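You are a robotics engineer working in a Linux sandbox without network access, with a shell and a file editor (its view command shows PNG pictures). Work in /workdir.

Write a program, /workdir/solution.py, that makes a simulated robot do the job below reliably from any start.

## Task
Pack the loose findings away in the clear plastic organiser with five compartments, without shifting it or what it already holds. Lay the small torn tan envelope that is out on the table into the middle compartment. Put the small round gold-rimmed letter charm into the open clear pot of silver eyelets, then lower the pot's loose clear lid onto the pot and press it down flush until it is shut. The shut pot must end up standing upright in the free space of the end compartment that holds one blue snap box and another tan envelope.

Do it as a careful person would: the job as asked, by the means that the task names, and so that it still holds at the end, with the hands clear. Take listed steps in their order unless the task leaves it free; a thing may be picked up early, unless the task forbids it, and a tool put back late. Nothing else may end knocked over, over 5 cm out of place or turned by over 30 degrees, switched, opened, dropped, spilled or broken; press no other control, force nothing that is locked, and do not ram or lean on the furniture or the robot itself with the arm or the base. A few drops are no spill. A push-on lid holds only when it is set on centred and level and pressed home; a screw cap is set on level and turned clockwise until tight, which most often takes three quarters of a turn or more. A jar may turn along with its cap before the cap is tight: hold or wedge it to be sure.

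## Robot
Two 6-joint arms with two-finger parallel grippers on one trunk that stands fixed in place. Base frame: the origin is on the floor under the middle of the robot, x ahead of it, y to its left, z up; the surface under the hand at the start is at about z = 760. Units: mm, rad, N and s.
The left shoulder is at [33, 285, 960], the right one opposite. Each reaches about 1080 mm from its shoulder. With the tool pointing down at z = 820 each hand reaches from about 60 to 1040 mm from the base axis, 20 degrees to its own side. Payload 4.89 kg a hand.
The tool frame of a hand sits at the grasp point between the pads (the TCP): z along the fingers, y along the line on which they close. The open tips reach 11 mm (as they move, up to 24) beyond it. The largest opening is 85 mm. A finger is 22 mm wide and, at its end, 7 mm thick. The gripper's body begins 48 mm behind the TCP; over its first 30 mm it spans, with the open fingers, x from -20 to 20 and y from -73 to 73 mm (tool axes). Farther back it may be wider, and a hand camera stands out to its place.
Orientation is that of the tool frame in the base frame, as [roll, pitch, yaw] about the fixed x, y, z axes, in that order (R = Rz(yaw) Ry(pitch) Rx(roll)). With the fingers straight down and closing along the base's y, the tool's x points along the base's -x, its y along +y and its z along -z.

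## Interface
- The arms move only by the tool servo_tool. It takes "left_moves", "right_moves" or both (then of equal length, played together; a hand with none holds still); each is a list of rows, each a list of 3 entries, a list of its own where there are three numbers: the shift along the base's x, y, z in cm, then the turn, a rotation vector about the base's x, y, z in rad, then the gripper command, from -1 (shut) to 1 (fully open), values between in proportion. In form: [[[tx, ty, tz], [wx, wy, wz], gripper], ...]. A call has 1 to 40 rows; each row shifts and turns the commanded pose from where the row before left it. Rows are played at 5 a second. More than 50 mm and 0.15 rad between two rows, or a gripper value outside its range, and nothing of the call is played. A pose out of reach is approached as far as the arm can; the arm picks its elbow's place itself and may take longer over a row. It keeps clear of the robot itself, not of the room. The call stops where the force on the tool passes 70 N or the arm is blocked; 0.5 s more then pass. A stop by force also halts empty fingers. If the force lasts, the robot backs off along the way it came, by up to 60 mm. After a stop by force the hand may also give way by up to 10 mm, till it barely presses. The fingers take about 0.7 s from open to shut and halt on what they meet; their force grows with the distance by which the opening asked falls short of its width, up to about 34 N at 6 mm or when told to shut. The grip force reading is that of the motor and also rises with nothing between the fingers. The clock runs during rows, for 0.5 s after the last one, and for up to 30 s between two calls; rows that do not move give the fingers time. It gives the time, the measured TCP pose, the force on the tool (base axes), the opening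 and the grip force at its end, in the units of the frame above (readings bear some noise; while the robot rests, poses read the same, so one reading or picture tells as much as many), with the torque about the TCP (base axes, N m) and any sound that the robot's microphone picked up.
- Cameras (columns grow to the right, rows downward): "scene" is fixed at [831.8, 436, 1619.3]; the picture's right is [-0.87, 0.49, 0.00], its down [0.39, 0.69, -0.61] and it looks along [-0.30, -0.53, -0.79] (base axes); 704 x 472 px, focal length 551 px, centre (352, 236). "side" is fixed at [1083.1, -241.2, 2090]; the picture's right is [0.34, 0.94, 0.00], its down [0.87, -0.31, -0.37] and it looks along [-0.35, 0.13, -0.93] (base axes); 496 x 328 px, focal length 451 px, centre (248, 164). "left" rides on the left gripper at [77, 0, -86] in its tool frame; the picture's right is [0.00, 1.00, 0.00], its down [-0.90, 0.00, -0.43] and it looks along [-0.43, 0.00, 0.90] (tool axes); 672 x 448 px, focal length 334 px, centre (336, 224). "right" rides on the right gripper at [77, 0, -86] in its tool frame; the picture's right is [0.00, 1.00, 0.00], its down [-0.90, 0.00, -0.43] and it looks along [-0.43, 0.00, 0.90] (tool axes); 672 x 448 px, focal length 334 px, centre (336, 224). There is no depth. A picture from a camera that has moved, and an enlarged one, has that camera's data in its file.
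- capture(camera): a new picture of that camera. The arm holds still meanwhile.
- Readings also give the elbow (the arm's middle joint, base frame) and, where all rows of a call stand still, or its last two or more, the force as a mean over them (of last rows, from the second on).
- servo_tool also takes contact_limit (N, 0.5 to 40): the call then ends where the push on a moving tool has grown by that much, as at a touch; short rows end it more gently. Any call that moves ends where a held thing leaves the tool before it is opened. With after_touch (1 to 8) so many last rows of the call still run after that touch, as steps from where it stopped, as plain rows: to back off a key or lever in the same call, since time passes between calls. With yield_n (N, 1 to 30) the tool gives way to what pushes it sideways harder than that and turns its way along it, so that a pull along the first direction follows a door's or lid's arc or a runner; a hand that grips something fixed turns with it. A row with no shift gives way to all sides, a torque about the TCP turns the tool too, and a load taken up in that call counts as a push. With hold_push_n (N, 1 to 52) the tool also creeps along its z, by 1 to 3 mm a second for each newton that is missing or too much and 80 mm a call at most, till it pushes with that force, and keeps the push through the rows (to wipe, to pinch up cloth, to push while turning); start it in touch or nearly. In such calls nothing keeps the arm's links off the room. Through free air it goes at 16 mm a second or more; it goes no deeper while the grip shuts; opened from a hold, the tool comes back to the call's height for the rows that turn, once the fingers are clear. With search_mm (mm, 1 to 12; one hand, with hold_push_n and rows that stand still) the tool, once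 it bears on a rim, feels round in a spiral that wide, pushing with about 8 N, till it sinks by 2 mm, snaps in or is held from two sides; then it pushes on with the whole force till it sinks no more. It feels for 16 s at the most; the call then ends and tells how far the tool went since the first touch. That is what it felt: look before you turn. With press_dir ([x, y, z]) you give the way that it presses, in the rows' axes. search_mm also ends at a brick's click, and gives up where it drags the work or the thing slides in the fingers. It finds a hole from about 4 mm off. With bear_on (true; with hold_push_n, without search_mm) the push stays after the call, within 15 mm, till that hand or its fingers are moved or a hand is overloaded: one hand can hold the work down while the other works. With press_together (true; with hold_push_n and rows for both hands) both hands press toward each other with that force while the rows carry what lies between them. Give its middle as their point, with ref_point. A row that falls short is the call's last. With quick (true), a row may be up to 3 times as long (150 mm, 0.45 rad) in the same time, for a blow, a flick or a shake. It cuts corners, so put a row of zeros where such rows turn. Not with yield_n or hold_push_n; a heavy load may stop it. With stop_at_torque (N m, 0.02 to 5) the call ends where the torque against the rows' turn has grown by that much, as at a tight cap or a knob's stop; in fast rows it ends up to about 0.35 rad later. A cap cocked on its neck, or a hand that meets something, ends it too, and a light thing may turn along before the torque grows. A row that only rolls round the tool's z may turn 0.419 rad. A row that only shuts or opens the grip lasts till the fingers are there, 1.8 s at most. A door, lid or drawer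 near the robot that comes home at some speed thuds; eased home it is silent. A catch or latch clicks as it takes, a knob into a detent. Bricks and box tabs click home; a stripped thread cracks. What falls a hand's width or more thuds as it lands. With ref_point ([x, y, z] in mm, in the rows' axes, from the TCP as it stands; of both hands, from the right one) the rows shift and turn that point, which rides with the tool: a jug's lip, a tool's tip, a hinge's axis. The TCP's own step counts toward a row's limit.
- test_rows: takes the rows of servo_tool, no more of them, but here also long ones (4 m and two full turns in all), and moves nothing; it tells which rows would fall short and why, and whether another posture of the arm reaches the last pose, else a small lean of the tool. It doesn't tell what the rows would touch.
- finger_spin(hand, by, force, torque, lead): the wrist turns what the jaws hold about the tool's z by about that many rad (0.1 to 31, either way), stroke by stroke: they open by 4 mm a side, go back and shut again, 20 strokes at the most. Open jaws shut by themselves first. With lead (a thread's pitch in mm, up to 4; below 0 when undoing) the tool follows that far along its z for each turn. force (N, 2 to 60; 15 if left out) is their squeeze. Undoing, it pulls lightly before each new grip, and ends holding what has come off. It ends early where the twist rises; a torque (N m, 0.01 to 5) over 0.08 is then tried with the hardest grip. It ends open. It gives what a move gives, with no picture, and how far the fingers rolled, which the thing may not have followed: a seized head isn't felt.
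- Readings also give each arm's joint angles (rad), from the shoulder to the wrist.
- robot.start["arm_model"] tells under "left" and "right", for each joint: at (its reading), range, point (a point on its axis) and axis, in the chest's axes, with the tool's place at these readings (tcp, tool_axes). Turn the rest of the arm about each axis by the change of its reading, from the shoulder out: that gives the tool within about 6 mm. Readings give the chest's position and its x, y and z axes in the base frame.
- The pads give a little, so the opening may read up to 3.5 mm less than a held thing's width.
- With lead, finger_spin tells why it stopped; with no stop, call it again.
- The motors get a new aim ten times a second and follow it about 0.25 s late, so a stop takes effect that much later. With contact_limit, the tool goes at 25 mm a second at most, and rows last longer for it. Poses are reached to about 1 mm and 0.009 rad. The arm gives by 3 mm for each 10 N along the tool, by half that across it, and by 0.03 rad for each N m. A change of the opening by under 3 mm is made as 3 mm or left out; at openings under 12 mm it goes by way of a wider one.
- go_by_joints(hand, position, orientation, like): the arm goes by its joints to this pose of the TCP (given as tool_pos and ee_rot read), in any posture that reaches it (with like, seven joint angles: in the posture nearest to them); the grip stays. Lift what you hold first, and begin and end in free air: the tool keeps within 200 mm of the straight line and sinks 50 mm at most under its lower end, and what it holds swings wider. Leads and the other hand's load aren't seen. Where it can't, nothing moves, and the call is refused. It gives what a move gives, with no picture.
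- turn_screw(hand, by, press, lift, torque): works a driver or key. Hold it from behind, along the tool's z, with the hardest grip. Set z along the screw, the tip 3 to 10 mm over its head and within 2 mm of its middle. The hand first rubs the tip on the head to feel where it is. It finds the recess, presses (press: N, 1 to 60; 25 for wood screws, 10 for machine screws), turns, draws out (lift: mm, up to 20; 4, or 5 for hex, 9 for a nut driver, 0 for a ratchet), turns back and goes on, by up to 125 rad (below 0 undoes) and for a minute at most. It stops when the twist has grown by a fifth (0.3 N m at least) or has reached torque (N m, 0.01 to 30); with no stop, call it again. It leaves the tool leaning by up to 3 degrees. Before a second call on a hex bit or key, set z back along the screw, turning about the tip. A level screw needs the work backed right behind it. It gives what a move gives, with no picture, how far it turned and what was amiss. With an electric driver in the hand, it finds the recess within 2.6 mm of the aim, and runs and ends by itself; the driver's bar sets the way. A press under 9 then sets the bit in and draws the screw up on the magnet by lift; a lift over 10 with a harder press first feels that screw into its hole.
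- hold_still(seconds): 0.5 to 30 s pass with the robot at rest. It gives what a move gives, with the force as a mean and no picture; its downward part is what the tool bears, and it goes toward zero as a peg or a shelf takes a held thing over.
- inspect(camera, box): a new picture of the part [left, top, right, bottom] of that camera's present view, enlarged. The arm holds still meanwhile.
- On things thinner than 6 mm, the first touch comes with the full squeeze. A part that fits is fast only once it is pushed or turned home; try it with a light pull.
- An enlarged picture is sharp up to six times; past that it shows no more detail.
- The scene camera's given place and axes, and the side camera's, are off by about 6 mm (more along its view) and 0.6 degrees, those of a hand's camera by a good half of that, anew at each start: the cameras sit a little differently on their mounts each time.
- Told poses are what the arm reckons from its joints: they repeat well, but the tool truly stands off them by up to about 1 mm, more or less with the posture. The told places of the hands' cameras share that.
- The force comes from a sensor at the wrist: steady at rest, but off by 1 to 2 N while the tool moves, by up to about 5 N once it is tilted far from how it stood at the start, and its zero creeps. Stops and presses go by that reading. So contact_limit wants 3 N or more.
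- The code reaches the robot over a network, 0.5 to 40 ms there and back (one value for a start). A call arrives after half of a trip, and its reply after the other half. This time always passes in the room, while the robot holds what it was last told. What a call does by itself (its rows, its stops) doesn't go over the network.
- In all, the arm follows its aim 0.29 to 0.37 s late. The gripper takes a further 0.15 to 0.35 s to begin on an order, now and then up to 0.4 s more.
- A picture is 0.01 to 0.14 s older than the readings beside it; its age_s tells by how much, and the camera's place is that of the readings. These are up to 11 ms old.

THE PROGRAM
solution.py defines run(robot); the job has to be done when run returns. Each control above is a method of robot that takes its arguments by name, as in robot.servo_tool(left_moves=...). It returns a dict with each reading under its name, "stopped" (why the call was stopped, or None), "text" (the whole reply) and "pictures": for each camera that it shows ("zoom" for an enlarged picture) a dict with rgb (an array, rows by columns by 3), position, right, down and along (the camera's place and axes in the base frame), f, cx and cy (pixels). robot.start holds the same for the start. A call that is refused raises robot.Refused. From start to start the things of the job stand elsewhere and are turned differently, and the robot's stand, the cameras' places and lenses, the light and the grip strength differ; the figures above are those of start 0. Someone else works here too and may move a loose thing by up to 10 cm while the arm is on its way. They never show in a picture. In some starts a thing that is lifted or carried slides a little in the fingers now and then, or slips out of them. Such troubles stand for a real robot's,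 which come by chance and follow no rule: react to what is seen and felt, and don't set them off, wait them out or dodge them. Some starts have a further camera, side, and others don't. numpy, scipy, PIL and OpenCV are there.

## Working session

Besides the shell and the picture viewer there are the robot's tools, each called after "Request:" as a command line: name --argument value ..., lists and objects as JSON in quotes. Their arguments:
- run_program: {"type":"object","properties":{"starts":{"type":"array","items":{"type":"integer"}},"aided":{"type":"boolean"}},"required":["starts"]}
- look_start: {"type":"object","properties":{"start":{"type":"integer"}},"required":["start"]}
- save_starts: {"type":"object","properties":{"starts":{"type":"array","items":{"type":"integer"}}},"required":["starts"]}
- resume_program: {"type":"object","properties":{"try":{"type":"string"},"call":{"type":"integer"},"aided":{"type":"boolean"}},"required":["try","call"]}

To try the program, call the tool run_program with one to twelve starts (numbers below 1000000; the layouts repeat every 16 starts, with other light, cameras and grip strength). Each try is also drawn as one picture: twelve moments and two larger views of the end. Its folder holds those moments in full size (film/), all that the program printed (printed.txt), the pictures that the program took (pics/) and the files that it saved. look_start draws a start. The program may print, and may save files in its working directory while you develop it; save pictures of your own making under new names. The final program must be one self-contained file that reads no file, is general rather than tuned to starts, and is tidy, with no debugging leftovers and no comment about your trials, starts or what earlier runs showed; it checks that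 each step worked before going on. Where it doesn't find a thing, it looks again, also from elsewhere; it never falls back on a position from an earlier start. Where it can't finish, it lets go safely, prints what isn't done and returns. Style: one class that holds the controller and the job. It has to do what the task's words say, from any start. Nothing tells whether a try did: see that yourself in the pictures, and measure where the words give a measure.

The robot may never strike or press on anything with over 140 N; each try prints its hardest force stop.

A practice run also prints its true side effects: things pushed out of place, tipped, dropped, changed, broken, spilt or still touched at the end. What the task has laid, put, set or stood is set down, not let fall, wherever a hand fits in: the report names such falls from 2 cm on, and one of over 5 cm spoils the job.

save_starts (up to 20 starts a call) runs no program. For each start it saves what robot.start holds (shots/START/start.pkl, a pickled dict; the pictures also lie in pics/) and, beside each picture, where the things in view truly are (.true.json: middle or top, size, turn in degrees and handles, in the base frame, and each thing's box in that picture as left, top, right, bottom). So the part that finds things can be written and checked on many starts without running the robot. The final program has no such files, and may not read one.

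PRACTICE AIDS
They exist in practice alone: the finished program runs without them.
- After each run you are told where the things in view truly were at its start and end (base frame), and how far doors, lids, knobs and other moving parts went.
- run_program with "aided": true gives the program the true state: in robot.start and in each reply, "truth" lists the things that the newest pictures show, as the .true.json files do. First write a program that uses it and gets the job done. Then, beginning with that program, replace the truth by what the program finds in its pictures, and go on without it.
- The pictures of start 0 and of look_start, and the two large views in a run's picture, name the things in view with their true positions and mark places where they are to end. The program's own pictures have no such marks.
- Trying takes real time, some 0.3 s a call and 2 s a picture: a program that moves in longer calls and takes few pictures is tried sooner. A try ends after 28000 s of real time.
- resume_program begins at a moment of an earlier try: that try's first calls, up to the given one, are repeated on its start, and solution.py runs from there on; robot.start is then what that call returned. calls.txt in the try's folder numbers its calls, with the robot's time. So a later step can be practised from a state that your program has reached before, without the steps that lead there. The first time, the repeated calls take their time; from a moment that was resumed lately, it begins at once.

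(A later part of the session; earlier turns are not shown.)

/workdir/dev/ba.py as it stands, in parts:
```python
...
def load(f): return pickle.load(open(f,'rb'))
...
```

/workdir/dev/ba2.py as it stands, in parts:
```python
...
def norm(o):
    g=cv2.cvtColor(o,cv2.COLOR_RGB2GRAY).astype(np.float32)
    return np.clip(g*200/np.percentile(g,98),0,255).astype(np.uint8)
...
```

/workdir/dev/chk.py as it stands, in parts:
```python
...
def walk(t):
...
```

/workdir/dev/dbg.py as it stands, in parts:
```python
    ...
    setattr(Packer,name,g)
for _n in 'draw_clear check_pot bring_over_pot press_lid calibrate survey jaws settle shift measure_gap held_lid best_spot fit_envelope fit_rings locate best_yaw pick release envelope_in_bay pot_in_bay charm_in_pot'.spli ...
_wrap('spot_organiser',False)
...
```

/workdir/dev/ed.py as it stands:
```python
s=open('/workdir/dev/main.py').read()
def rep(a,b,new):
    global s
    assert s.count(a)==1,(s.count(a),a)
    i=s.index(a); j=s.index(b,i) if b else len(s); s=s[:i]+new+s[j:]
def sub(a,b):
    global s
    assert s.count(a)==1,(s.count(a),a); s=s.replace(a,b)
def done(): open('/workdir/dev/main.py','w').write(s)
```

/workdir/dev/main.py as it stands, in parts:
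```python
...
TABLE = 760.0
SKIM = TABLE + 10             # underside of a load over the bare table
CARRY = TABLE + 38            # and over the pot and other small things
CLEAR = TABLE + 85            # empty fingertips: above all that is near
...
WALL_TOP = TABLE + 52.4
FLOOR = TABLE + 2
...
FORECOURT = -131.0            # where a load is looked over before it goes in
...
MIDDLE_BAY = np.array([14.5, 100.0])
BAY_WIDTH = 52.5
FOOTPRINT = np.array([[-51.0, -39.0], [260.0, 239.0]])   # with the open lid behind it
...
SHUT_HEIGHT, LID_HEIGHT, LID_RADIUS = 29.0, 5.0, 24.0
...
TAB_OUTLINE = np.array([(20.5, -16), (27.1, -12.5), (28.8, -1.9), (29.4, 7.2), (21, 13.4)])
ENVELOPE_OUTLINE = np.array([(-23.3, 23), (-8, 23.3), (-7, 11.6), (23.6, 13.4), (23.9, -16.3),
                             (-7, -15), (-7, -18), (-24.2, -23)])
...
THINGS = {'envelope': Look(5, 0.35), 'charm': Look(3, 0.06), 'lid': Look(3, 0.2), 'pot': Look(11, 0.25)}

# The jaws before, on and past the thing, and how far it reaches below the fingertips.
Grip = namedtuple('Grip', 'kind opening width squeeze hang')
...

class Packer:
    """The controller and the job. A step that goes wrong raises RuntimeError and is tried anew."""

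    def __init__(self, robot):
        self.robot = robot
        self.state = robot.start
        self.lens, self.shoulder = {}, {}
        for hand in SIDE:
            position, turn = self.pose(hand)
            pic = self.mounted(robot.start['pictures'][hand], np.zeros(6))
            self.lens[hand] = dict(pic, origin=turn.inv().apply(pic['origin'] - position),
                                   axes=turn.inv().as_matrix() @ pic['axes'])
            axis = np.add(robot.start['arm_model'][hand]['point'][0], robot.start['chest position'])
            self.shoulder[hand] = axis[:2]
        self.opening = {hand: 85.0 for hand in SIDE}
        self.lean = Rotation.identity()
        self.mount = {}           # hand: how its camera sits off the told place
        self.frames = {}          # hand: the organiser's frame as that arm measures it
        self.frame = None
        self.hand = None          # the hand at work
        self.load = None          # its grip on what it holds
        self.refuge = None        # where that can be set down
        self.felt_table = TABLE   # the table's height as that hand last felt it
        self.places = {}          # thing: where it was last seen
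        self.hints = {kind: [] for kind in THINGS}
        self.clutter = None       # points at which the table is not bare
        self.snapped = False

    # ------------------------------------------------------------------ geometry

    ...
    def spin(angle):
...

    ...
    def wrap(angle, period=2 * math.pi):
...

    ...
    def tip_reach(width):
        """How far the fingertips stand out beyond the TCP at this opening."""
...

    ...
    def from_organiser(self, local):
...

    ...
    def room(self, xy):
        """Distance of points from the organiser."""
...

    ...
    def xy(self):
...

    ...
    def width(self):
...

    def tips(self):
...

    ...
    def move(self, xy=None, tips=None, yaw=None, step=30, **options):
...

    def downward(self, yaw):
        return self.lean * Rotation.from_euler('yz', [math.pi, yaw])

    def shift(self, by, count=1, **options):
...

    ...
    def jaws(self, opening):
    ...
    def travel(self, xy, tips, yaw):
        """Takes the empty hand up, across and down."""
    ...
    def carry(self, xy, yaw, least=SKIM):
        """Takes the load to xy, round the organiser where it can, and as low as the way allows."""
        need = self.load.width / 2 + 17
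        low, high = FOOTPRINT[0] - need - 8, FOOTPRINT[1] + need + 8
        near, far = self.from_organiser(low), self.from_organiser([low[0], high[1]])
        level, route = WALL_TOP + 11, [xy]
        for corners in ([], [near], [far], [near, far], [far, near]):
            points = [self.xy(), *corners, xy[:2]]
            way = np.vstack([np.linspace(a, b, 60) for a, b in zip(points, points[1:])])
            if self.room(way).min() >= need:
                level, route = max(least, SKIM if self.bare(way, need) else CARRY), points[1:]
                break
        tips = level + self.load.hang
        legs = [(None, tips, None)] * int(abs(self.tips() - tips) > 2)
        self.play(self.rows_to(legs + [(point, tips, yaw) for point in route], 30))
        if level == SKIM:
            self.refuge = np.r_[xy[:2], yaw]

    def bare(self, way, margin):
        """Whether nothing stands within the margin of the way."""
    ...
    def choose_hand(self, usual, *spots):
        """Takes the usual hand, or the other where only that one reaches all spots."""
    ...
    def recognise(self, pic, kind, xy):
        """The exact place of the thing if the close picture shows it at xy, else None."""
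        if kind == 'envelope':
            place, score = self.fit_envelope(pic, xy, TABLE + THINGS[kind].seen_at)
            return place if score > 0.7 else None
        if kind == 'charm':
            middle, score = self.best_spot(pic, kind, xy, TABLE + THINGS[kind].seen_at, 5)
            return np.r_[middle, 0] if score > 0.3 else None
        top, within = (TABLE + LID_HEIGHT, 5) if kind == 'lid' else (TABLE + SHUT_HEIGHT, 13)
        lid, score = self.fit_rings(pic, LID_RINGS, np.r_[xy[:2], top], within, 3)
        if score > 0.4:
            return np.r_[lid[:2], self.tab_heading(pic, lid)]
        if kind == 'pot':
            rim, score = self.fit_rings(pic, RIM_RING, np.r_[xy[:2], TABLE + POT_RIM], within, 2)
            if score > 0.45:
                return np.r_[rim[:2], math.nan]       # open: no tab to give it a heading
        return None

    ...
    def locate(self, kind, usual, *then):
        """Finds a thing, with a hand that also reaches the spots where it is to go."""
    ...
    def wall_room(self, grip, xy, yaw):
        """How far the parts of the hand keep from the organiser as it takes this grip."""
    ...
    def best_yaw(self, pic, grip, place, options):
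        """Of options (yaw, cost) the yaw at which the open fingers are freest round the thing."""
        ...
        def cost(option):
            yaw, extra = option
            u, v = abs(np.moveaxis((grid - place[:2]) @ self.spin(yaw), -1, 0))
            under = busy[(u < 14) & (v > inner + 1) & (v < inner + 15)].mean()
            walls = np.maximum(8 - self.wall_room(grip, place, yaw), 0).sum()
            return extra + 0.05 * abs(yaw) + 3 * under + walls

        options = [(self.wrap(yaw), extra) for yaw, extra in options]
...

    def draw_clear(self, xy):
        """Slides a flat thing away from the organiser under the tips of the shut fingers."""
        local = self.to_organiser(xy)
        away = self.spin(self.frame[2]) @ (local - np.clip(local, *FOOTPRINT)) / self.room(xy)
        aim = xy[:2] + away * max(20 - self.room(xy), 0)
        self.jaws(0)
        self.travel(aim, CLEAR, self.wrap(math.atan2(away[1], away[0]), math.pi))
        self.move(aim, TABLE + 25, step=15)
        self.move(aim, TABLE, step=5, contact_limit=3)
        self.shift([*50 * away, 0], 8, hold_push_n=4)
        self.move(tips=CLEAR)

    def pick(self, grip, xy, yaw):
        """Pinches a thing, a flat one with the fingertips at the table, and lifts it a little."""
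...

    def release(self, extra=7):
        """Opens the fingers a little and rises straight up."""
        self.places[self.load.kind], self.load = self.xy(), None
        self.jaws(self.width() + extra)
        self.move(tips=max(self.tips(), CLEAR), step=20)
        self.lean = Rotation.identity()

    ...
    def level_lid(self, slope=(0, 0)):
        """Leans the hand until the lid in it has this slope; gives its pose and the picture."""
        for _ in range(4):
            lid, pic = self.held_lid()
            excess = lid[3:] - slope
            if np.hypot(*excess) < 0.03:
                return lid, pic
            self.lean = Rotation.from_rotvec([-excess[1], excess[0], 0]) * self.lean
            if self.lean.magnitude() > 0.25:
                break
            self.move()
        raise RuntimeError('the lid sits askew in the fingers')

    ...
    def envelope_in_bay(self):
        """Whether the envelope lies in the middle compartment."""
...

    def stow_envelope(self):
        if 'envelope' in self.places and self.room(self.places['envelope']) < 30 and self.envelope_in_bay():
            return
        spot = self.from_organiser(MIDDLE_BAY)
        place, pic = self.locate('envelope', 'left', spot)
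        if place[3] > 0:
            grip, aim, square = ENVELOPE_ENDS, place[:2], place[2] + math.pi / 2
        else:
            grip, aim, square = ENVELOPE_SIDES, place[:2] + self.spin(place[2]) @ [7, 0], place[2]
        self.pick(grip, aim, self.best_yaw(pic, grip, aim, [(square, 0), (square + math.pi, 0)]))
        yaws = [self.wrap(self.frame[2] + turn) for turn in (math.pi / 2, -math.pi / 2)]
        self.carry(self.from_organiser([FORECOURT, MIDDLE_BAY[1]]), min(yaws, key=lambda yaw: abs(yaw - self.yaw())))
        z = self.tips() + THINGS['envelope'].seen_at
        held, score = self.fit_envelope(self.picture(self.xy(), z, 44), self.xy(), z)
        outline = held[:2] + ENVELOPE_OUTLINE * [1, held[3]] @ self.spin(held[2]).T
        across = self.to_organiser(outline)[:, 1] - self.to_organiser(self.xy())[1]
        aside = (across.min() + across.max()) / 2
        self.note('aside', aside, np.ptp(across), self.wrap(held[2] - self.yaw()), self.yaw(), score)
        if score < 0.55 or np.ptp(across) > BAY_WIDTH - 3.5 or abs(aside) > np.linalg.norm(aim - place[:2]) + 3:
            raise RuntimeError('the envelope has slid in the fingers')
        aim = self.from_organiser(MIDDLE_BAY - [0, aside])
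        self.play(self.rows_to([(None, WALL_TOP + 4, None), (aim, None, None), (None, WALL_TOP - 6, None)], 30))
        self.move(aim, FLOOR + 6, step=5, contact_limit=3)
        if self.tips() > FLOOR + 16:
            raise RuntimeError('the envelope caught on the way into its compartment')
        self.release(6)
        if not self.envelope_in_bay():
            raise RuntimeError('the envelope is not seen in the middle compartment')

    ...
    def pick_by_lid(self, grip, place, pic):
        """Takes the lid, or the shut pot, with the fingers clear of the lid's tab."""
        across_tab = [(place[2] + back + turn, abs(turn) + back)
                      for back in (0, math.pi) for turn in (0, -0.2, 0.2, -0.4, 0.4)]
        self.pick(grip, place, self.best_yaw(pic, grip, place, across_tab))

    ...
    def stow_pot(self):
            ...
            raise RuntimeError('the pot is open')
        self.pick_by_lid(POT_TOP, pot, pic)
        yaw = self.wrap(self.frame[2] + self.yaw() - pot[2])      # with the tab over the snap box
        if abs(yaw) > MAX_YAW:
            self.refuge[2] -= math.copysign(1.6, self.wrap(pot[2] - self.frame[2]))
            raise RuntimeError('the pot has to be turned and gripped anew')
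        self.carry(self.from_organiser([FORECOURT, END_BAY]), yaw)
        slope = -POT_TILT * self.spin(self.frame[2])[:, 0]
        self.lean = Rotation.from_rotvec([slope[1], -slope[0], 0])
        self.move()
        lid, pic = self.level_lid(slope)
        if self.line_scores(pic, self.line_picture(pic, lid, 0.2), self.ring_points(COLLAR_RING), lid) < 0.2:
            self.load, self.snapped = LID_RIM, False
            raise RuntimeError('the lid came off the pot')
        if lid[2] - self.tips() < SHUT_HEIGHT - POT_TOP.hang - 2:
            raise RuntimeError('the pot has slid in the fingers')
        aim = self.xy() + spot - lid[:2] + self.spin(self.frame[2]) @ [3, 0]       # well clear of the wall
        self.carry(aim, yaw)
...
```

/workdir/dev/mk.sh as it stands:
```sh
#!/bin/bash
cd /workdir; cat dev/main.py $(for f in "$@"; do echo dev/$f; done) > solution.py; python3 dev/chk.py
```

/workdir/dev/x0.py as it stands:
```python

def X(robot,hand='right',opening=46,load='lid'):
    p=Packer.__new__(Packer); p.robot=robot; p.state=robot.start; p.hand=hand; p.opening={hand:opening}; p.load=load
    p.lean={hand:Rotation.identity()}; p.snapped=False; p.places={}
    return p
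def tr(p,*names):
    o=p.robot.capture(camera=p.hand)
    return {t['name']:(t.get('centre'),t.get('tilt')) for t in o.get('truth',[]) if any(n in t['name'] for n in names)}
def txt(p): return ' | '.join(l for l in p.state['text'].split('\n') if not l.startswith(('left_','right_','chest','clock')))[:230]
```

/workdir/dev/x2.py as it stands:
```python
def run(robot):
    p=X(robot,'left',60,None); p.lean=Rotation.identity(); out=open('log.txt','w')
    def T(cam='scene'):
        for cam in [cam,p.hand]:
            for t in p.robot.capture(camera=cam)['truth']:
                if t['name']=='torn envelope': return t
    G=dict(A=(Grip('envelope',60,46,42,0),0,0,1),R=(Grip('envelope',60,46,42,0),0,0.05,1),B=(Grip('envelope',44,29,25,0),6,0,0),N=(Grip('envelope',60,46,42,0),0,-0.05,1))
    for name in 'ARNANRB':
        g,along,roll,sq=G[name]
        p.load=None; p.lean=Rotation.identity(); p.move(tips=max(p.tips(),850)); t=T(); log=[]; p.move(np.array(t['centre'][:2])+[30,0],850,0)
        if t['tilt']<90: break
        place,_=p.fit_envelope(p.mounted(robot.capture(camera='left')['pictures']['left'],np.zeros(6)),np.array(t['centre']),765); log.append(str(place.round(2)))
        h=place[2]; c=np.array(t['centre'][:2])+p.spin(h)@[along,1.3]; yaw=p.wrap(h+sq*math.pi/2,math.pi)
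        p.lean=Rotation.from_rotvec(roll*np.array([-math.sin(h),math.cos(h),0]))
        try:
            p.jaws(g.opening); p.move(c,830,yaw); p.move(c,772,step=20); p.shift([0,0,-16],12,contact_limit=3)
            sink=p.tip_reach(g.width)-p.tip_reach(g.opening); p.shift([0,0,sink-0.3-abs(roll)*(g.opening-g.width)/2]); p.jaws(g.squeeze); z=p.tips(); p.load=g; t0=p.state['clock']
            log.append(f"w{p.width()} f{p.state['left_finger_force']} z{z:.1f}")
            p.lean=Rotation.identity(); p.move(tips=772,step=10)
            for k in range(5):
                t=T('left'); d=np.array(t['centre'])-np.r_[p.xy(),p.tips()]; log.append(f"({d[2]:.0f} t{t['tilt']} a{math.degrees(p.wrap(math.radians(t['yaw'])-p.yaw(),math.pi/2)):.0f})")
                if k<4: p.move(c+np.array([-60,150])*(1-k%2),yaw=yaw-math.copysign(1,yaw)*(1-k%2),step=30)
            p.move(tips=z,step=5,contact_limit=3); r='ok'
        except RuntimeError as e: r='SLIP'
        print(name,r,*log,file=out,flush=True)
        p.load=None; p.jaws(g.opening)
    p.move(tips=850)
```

```bash
cd /workdir && cat runs/031*/log.txt
```

```text
A SLIP [610.5   43.    -3.07  -1.  ] w41.5 f0.1 z767.8
R SLIP [611.    42.5   -3.07  -1.  ] w41.5 f0.0 z764.2
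N SLIP [613.  44.  -3.  -1.] w41.5 f0.1 z772.5
A SLIP [613.  44.  -3.  -1.] w41.5 f0.1 z769.8
N SLIP [613.   43.5  -3.   -1. ] w41.5 f0.0 z771.8
R SLIP [613.  44.  -3.  -1.] w41.5 f0.0 z765.7
B SLIP [613.5  44.   -3.   -1. ] w28.8 f7.8 z760.1 (2 t174 a-3) (2 t174 a-1) (2 t174 a-1)
```

```bash
cd /workdir && python3 - <<'E'
s=open('/workdir/dev/x2.py').read()
s=s.replace("    G=dict(","    t=T(); p.frame=np.array([719.6,-51,0]); p.shoulder={'left':np.array([60,420.])}; p.draw_clear(np.array(t['centre'][:2],float)); print('drawn',t['centre'],T()['centre'],T()['tilt'],file=out)\n    G=dict(").replace("'ARNANRB'","'ARNANR'").replace("[-60,150]","[0,150]")
open('/workdir/dev/x2.py','w').write(s)
E
dev/mk.sh x0.py x2.py
```

```text
(no output)
```

Request:
resume_program --try "029_start9" --call 93 --aided true

```text
start 9: the program ran to its end; ended at 287 s after 82 calls; force stops 0; side effects: envelope torn was dropped, not set down; torn envelope was let fall 6 cm into its place; picture: runs/032_start9/film.png
truly, at the start (base frame, mm): torn envelope middle [476.0, 288.0, 765.0], turned 126.0 degrees; organiser third bay top [748.0, 49.0, 762.0], turned -90.0 degrees; letter charm middle [670.0, -426.0, 761.0], turned -4.0 degrees; eyelet pot middle [444.0, -255.0, 773.0], turned -60.0 degrees; organiser fifth bay top [748.0, -59.0, 762.0], turned -90.0 degrees; eyelet dish middle [750.0, -480.0, 772.0], turned -90.0 degrees; brass eyelet middle [757.0, -495.0, 770.0], turned -90.0 degrees; setting mat middle [730.0, -285.0, 761.0], turned -88.0 degrees; sorting dish middle [885.0, -480.0, 772.0], turned -90.0 degrees; navy button middle [687.0, 161.0, 774.0], turned -70.0 degrees; gem jar lid middle [679.0, 103.0, 782.0], turned -90.0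 degrees; green button middle [699.0, 182.0, 774.0], turned -70.0 degrees; maroon button middle [710.0, 182.0, 774.0], turned -70.0 degrees; purple gem jar middle [692.0, 103.0, 782.0], turned -90.0 degrees; blue leather blank middle [885.0, -358.0, 761.0], turned -59.0 degrees; cream button middle [711.0, 162.0, 774.0], turned -70.0 degrees
truly, at the end (base frame, mm): torn envelope middle [617.0, 41.0, 762.0], turned 94.0 degrees; organiser third bay top [748.0, 49.0, 762.0], turned -90.0 degrees; letter charm middle [670.0, -426.0, 761.0], turned -4.0 degrees; eyelet pot middle [444.0, -255.0, 773.0], turned -60.0 degrees; organiser fifth bay top [748.0, -59.0, 762.0], turned -90.0 degrees; gem jar lid middle [679.0, 103.0, 782.0], turned -90.0 degrees; purple gem jar middle [692.0, 103.0, 782.0], turned -90.0 degrees; gold star snap box middle [707.0, -5.0, 773.0], turned -91.0 degrees; ribbon slide middle [707.0, 48.0, 763.0], turned -90.0 degrees; eyelet pot lid middle [553.0, -30.0, 762.0], turned -90.0 degrees; topaz gem jar middle [712.0, 103.0, 782.0], turned -90.0 degrees; amber gem jar middle [732.0, 103.0, 782.0], turned -90.0 degrees; bead organiser middle [751.0, 50.0, 787.0], turned -90.0 degrees; mauve gem jar middle [752.0, 103.0, 782.0], turned -90.0 degrees; brad box middle [699.0, 162.0, 767.0], turned -90.0 degrees; cream button middle [711.0, 162.0, 774.0], turned -70.0 degrees
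```

```bash
cd /workdir && cat runs/032*/log.txt
```

```text
drawn [614.0, 40.0, 762.0] [613.0, 40.0, 762.0] 174
A SLIP [610.    42.5   -3.07  -1.  ] w41.5 f0.0 z767.8
R SLIP [610.    42.5   -3.07  -1.  ] w41.5 f0.0 z763.8
N SLIP [612.5   43.    -3.04  -1.  ] w41.5 f0.1 z771.2
A SLIP [612.5   43.    -3.04  -1.  ] w41.5 f0.0 z768.6
N SLIP [613.    43.5   -3.07  -1.  ] w41.5 f0.1 z771.4
R SLIP [613.    43.5   -3.07  -1.  ] w41.9 f0.3 z765.3
```

```bash
cd /workdir && cat > dev/x3.py <<'E'
def run(robot):
    p=X(robot,'left',60,None); p.lean=Rotation.identity(); out=open('log.txt','w')
    def T():
        for cam in ['scene',p.hand]:
            for t in p.robot.capture(camera=cam)['truth']:
                if t['name']=='torn envelope': return t
    for opening,force,along in((0,4,0),(0,10,0),(14,4,0),(0,0,-14),(0,4,-14)):
        t=T(); c=np.array(t['centre'][:2])+[-along,0]
        p.jaws(opening); p.move(c,830,0); p.move(c,780); r=p.move(c,758,step=5,contact_limit=3); a=(r,p.xy(),round(p.tips(),1),p.state['left_force'])
        p.shift([0,20,0],4,**(dict(hold_push_n=force) if force else {})); print(opening,force,t['centre'],*a,p.xy(),round(p.tips(),1),p.state['left_force'],txt(p)[:100],file=out); p.move(tips=830); t=T(); print('   ->',t['centre'],t['yaw'],file=out,flush=True)
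E
dev/mk.sh x0.py x3.py
```

```text
(no output)
```

Request:
resume_program --try "029_start9" --call 93 --aided true

```text
start 9: the program ran to its end; ended at 200 s after 40 calls; force stops 0; side effects: envelope torn was dropped, not set down; torn envelope was let fall 6 cm into its place; picture: runs/033_start9/film.png
truly, at the start (base frame, mm): torn envelope middle [476.0, 288.0, 765.0], turned 126.0 degrees; organiser third bay top [748.0, 49.0, 762.0], turned -90.0 degrees; letter charm middle [670.0, -426.0, 761.0], turned -4.0 degrees; eyelet pot middle [444.0, -255.0, 773.0], turned -60.0 degrees; organiser fifth bay top [748.0, -59.0, 762.0], turned -90.0 degrees; eyelet dish middle [750.0, -480.0, 772.0], turned -90.0 degrees; brass eyelet middle [757.0, -495.0, 770.0], turned -90.0 degrees; setting mat middle [730.0, -285.0, 761.0], turned -88.0 degrees; sorting dish middle [885.0, -480.0, 772.0], turned -90.0 degrees; navy button middle [687.0, 161.0, 774.0], turned -70.0 degrees; gem jar lid middle [679.0, 103.0, 782.0], turned -90.0 degrees; green button middle [699.0, 182.0, 774.0], turned -70.0 degrees; maroon button middle [710.0, 182.0, 774.0], turned -70.0 degrees; purple gem jar middle [692.0, 103.0, 782.0], turned -90.0 degrees; blue leather blank middle [885.0, -358.0, 761.0], turned -59.0 degrees; cream button middle [711.0, 162.0, 774.0], turned -70.0 degrees
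truly, at the end (base frame, mm): torn envelope middle [619.0, 76.0, 762.0], turned 92.0 degrees; organiser third bay top [748.0, 49.0, 762.0], turned -90.0 degrees; letter charm middle [670.0, -426.0, 761.0], turned -4.0 degrees; eyelet pot middle [444.0, -255.0, 773.0], turned -60.0 degrees; organiser fifth bay top [748.0, -59.0, 762.0], turned -90.0 degrees; gem jar lid middle [679.0, 103.0, 782.0], turned -90.0 degrees; purple gem jar middle [692.0, 103.0, 782.0], turned -90.0 degrees; topaz gem jar middle [712.0, 103.0, 782.0], turned -90.0 degrees; ribbon slide middle [707.0, 48.0, 763.0], turned -90.0 degrees; amber gem jar middle [732.0, 103.0, 782.0], turned -90.0 degrees; brad box middle [699.0, 162.0, 767.0], turned -90.0 degrees; gold star snap box middle [707.0, -5.0, 773.0], turned -91.0 degrees; bead organiser middle [751.0, 50.0, 787.0], turned -90.0 degrees; mauve gem jar middle [752.0, 103.0, 782.0], turned -90.0 degrees; large clear cabochon middle [749.0, 51.0, 763.0], turned -90.0 degrees; rose gem jar middle [772.0, 103.0, 782.0], turned -90.0 degrees
```

```bash
cd /workdir && cat runs/033*/log.txt
```

```text
0 4 [614.0, 40.0, 762.0] True [613.8  40. ] 768.1 [-0.5, 0.1, 2.2] [613.5  59.6] 767.6 [-0.6, -0.8, 3.0] left joints allow a turn about the tool's z of: [3.316, -2.618]
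   -> [615.0, 47.0, 762.0] 93.0
0 10 [615.0, 47.0, 762.0] True [615.3  47.1] 767.9 [-0.2, 0.3, 1.7] [615.8  65.4] 767.9 [-0.2, -4.0, 7.9] left joints allow a turn about the tool's z of: [3.316, -2.618]
   -> [617.0, 58.0, 762.0] 92.0
14 4 [617.0, 58.0, 762.0] True [616.9  57.8] 767.9 [-0.1, -0.1, 1.8] [616.5  77.6] 767.8 [0.3, -1.6, 3.8] left joints allow a turn about the tool's z of: [3.316, -2.618]
   -> [618.0, 66.0, 762.0] 92.0
0 0 [618.0, 66.0, 762.0] True [632.4  65.8] 768.4 [-0.5, 0.5, 1.1] [632.  86.] 768.8 [0.0, 0.1, 0.0] left joints allow a turn about the tool's z of: [3.316, -2.618]
   -> [618.0, 68.0, 762.0] 92.0
0 4 [618.0, 68.0, 762.0] True [632.  68.] 768.4 [0.3, -0.2, 1.4] [632.1  87.4] 768.3 [-0.3, -2.2, 4.4] left joints allow a turn about the tool's z of: [3.316, -2.618]
   -> [619.0, 76.0, 762.0] 92.0
```

```bash
cd /workdir
cat > /tmp/e.py <<'E'
import sys; sys.path.insert(0,'/workdir/dev')
from ed import *
rep("# The jaws before, on and past","\n\nclass Packer:",'''# The jaws before and on the thing, the tolerance of that, and how far it hangs below the fingertips.
Grip = namedtuple('Grip', 'kind opening width slack hang')
ENVELOPE_ENDS = Grip('envelope', 60, 46, 2.5, 0)
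ENVELOPE_SIDES = Grip('envelope', 44, 29, 2.5, 0)
ENVELOPE_ANYHOW = Grip('envelope', 70, 46, 8, 0)
CHARM_RIM = Grip('charm', 28, 19, 2.5, 0)
LID_RIM = Grip('lid', 58, 48, 2.5, 0)
LID_ON_POT = Grip('lid', 72, 48, 2.5, 23)
POT_TOP = Grip('pot', 58, 48, 2.5, 18)
''')
sub("ENVELOPE_OUTLINE = np.array(","ENVELOPE_SLOPE = 0.09         # of the line from its thin end up to its raised flap\nENVELOPE_OUTLINE = np.array(")
sub("""        self.lean = Rotation.identity()
        self.mount = {}""","""        self.lean = np.zeros(3)   # of the tool from the vertical: a turn about ahead and left
        self.mount = {}""")
sub("""        self.snapped = False

    # ------------------------------------------------------------------ geometry""","""        self.blocked = []         # places at which the fingers did not get down
        self.snapped = False

    # ------------------------------------------------------------------ geometry""")
sub("return self.lean * Rotation.from_euler('yz', [math.pi, yaw])","return Rotation.from_euler('z', yaw) * Rotation.from_rotvec(self.lean) * Rotation.from_euler('y', math.pi)")
sub("""        need = self.load.width / 2 + 17
        low, high = FOOTPRINT[0] - need - 8, FOOTPRINT[1] + need + 8
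""","""        radius = self.load.width / 2 + 25
        need = np.clip(self.room(self.xy()) - 1, 20, radius)
        low, high = FOOTPRINT[0] - radius - 8, FOOTPRINT[1] + radius + 8
""")
sub("SKIM if self.bare(way, need) else CARRY","SKIM if self.bare(way, radius - 8) else CARRY")
sub("(TABLE + SHUT_HEIGHT, 13)","(TABLE + SHUT_HEIGHT, 20)")
rep("    def draw_clear(self, xy):","    def release(self",'''    def pick(self, grip, xy, yaw, roll=0.0):
        """Pinches a thing, a flat one with the fingertips at the table, and lifts it a little."""
        sink = self.tip_reach(grip.width) - self.tip_reach(grip.opening)
        dip = abs(roll) * (grip.opening / 2 + 7)
        self.blocked.append(np.r_[xy[:2], yaw])
        if self.wall_room(grip, xy, yaw).min() < 2:
            raise RuntimeError(f'the {grip.kind} is too near the organiser')
        self.jaws(grip.opening)
        self.travel(xy, CLEAR, yaw)
        self.lean = np.array([roll, 0, 0])
        self.move(xy, WALL_TOP + 6)
        if np.linalg.norm(self.xy() - xy[:2]) > 2.5:
            raise RuntimeError(f'the {grip.kind} is out of reach')
        if self.move(xy, TABLE + (grip.hang + sink if grip.hang else 4 + dip), step=5, contact_limit=4):
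            raise RuntimeError(f'the fingers met something on the way down to the {grip.kind}')
        if not grip.hang:
            if not self.shift([0, 0, -10], 10, contact_limit=3) or self.tips() > TABLE + 2.8 + dip:
                raise RuntimeError(f'no bare table was felt beside the {grip.kind}')
            self.shift([0, 0, sink - 0.3 - abs(roll) * (grip.opening - grip.width) / 2])
            self.felt_table = self.tips() - sink
        self.blocked.pop()
        self.jaws(grip.width - grip.slack - 1.5)
        if abs(self.width() - grip.width) > grip.slack or self.state[self.hand + '_finger_force'] < 4:
            self.jaws(grip.opening)
            raise RuntimeError(f'the fingers missed the {grip.kind}')
        self.load, self.refuge = grip, np.r_[xy[:2], yaw]
        self.move(tips=SKIM + grip.hang + dip, step=10)

''')
sub("""            return extra + 0.05 * abs(yaw) + 3 * under + walls
""","""            tried = sum(np.linalg.norm(old[:2] - place[:2]) < 10 and abs(self.wrap(old[2] - yaw, math.pi)) < 0.15
                        for old in self.blocked)
            return extra + 0.05 * abs(yaw) + 3 * under + walls + tried
""")
import ed
ed.s=ed.s.replace("self.lean = Rotation.identity()","self.lean = np.zeros(3)")
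sub("""            excess = lid[3:] - slope
""","""            excess = (lid[3:] - slope) @ self.spin(self.yaw())
""")
sub("""            self.lean = Rotation.from_rotvec([-excess[1], excess[0], 0]) * self.lean
            if self.lean.magnitude() > 0.25:""","""            self.lean = self.lean + [-excess[1], excess[0], 0]
            if np.linalg.norm(self.lean) > 0.2:""")
sub("""        self.lean = Rotation.from_rotvec([slope[1], -slope[0], 0])
""","""        self.lean = np.cross(np.r_[slope @ self.spin(yaw), 0], [0, 0, 1])
""")
rep("    def stow_envelope(self):","        z = self.tips() + THINGS['envelope']",'''    def pick_envelope(self, forecourt):
        """Takes the envelope squarely; one that lies hemmed in is first moved to the forecourt."""
        place, pic = self.locate('envelope', 'left', self.from_organiser(MIDDLE_BAY))
        if place[3] > 0:
            grip, aim, square = ENVELOPE_ENDS, place[:2], place[2] + math.pi / 2
        else:
            grip, aim, square = ENVELOPE_SIDES, place[:2] + self.spin(place[2]) @ [6, 0], place[2]
        yaw = self.best_yaw(pic, grip, aim, [(square + k * math.pi / 12, 0.7 * bool(k % 12)) for k in range(24)])
        if abs(self.wrap(yaw - square, math.pi)) > 0.1:
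            self.pick(ENVELOPE_ANYHOW, place, yaw)
            self.refuge[:2] = forecourt
            raise RuntimeError('the envelope lay hemmed in')
        self.pick(grip, aim, yaw, ENVELOPE_SLOPE * math.sin(yaw - place[2]))

    def stow_envelope(self):
        if 'envelope' in self.places and self.room(self.places['envelope']) < 30 and self.envelope_in_bay():
            return
        self.choose_hand('left', self.from_organiser(MIDDLE_BAY))
        self.pick_envelope(self.from_organiser([FORECOURT, MIDDLE_BAY[1]]))
        yaws = [self.wrap(self.frame[2] + turn) for turn in (math.pi / 2, -math.pi / 2)]
        self.carry(self.from_organiser([FORECOURT, MIDDLE_BAY[1]]), min(yaws, key=lambda yaw: abs(yaw - self.yaw())))
''')
sub("        self.choose_hand('left', self.from_organiser(MIDDLE_BAY))\n","")
sub("def pick_envelope(self, forecourt):","def pick_envelope(self):")
sub("self.pick_envelope(self.from_organiser([FORECOURT, MIDDLE_BAY[1]]))","self.pick_envelope()")
sub("self.refuge[:2] = forecourt","self.refuge[:2] = self.from_organiser([FORECOURT, MIDDLE_BAY[1]])")
sub("z = self.tips() + THINGS['envelope'].seen_at","z = self.tips() + 3")
sub("np.ptp(across) > BAY_WIDTH - 3.5 or abs(aside) > np.linalg.norm(aim - place[:2]) + 3:","np.ptp(across) > BAY_WIDTH - 2.5 or abs(aside) > (4 if held[3] > 0 else 10):")
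sub("[(None, WALL_TOP + 4, None), (aim, None, None), (None, WALL_TOP - 6, None)]","[(None, WALL_TOP + 7, None), (aim, None, None), (None, WALL_TOP - 4, None)]")
sub("self.move(aim, FLOOR + 6, step=5, contact_limit=3)\n        if self.tips() > FLOOR + 16:","self.move(aim, FLOOR + 8, step=5, contact_limit=3)\n        if self.tips() > FLOOR + 18:")
sub("for turn in (0, -0.2, 0.2, -0.4, 0.4)]","for turn in np.arange(-3, 4) * 0.2]")
done()
E
python3 /tmp/e.py; sed -i "s/draw_clear check_pot/check_pot/" dev/dbg.py; dev/mk.sh dbg.py; python3 -c "
import numpy as np; print(np.cross([.3,.7,0],[0,0,1]))"
```

```text
[ 0.7 -0.3  0. ]
```

```bash
cd /workdir && wc -l dev/main.py && cat dev/mk.sh dev/sm.sh dev/dbg.py
```

```text
965 dev/main.py
#!/bin/bash
cd /workdir; cat dev/main.py $(for f in "$@"; do echo dev/$f; done) > solution.py; python3 dev/chk.py
#!/bin/bash
# short summary of runs
for r in /workdir/runs/$1*; do echo "== $(basename $r) $(tail -2 $r/log.txt | head -1 | cut -d' ' -f1)"; sed 's/^[^:]*: //' $r/printed.txt | uniq -c | cut -c5-110; grep -E "${2:-NOTE|END|left the}" $r/log.txt | sed 's/stopped in row/row/; s/: the held.*//' | cut -c1-200; done

# ---- development logging
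import functools, time as _time
_log=open('log.txt','w')
def _fmt(v):
    if isinstance(v,dict): return '.'
    if isinstance(v,Grip): return v.kind
    if isinstance(v,(tuple,list)): return '('+' '.join(_fmt(x) for x in v[:6])+')'
    if isinstance(v,np.ndarray): return '['+' '.join(f'{x:.3f}' if abs(x)<0.1 else f'{x:.2f}' for x in v.ravel()[:9])+']'
    if isinstance(v,(float,np.floating)): return f'{v:.2f}'
    return str(v)
def L(*a): _log.write(' '.join(_fmt(x) for x in a)+'\n'); _log.flush()
def _wrap(name,args=True):
    f=getattr(Packer,name)
    @functools.wraps(f)
    def g(self,*a,**k):
        try: r=f(self,*a,**k)
        except Exception as e:
            L(f"{self.state['clock']:.0f}s",name,'RAISED',repr(e)[:120]); raise
        x=[]
        if name=='calibrate': x=[self.hand,self.mount[self.hand],self.frame]
        if name=='survey': x=[self.frame,*[(k,v) for k,v in self.hints.items()]]
        if name in('jaws','settle','shift'): x=[self.xy(),self.tips(),'w',self.width(),self.state[self.hand+'_finger_force'],'F',self.state[self.hand+'_force'][2],'snap' if 'snap' in self.state['text'] else '']
        if name=='measure_gap': x=[self.frame,self.to_organiser(r)]
        if name=='held_lid': x=['rel',r[0][:3]-np.r_[self.xy(),self.tips()]]
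        if name=='shift' and abs(a[0][2])<1e-9: return r
        L(f"{self.state['clock']:.0f}s",name,*([v for v in a if isinstance(v,(str,int,float,np.ndarray,Grip))] if args else []),'->',r,*x); return r
    setattr(Packer,name,g)
for _n in 'check_pot bring_over_pot press_lid calibrate survey jaws settle shift measure_gap held_lid best_spot fit_envelope fit_rings locate best_yaw pick release envelope_in_bay pot_in_bay charm_in_pot'.split(): _wrap(_n)
_wrap('spot_organiser',False)
_play=Packer.play
def _p(self,rows,**o):
    try: return _play(self,rows,**o)
    finally:
        t=[l for l in self.state['text'].split('\n') if 'heard' in l or 'reach' in l or 'left the' in l or 'slid' in l]
        if t: L(f"{self.state['clock']:.0f}s",'TEXT',self.xy(),self.tips(),' | '.join(t)[:200])
Packer.play=_p

def _truth(robot,cams):
    T={}
    for c in cams:
        try: o=robot.capture(camera=c)
        except Exception: continue
        for t in o.get('truth',[]): T[t['name']]=t
    return T
def run(robot):
    aided='truth' in robot.start
    if aided: A=_truth(robot,('scene','side'))
    p=Packer(robot); p.run()
    if aided:
        p.travel(p.from_organiser([40,40]),1050,0); B=_truth(robot,('scene','side',p.hand)); p.park()
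        O=np.array(B['organiser fifth bay']['top']); out=[]
        for n,t in B.items():
            c=np.array(t.get('centre',t.get('top')))
            if n in('eyelet pot','eyelet pot lid','letter charm','torn envelope'): out.append(f"{n.split()[-1]} {(c-O).astype(int).tolist()} t{t.get('tilt')}")
            elif n in A:
                d=c-np.array(A[n].get('centre',A[n].get('top')))
                if abs(d).max()>=1: out.append(f"MOVED {n} {d.astype(int).tolist()}")
        L('END','; '.join(out))
def _note(self,*v):
    x=[]
    if 'truth' in self.robot.start:
        for t in self.robot.capture(camera=self.hand).get('truth',[]):
            if self.load and t['name']=={'envelope':'torn envelope','pot':'eyelet pot','lid':'eyelet pot lid','charm':'letter charm'}[self.load.kind]:
                d=np.array(t['centre'])-np.r_[self.xy(),self.tips()]; x=['TRUE',np.r_[d[:2]@self.spin(self.yaw()),d[2]],t['tilt']]
    L(f"{self.state['clock']:.0f}s",'NOTE',*v,*x)
Packer.note=_note
_carry=Packer.carry
def _c(self,*a):
    _carry(self,*a); L(f"{self.state['clock']:.0f}s",'carry',self.load,self.xy(),self.tips())
Packer.carry=_c
```

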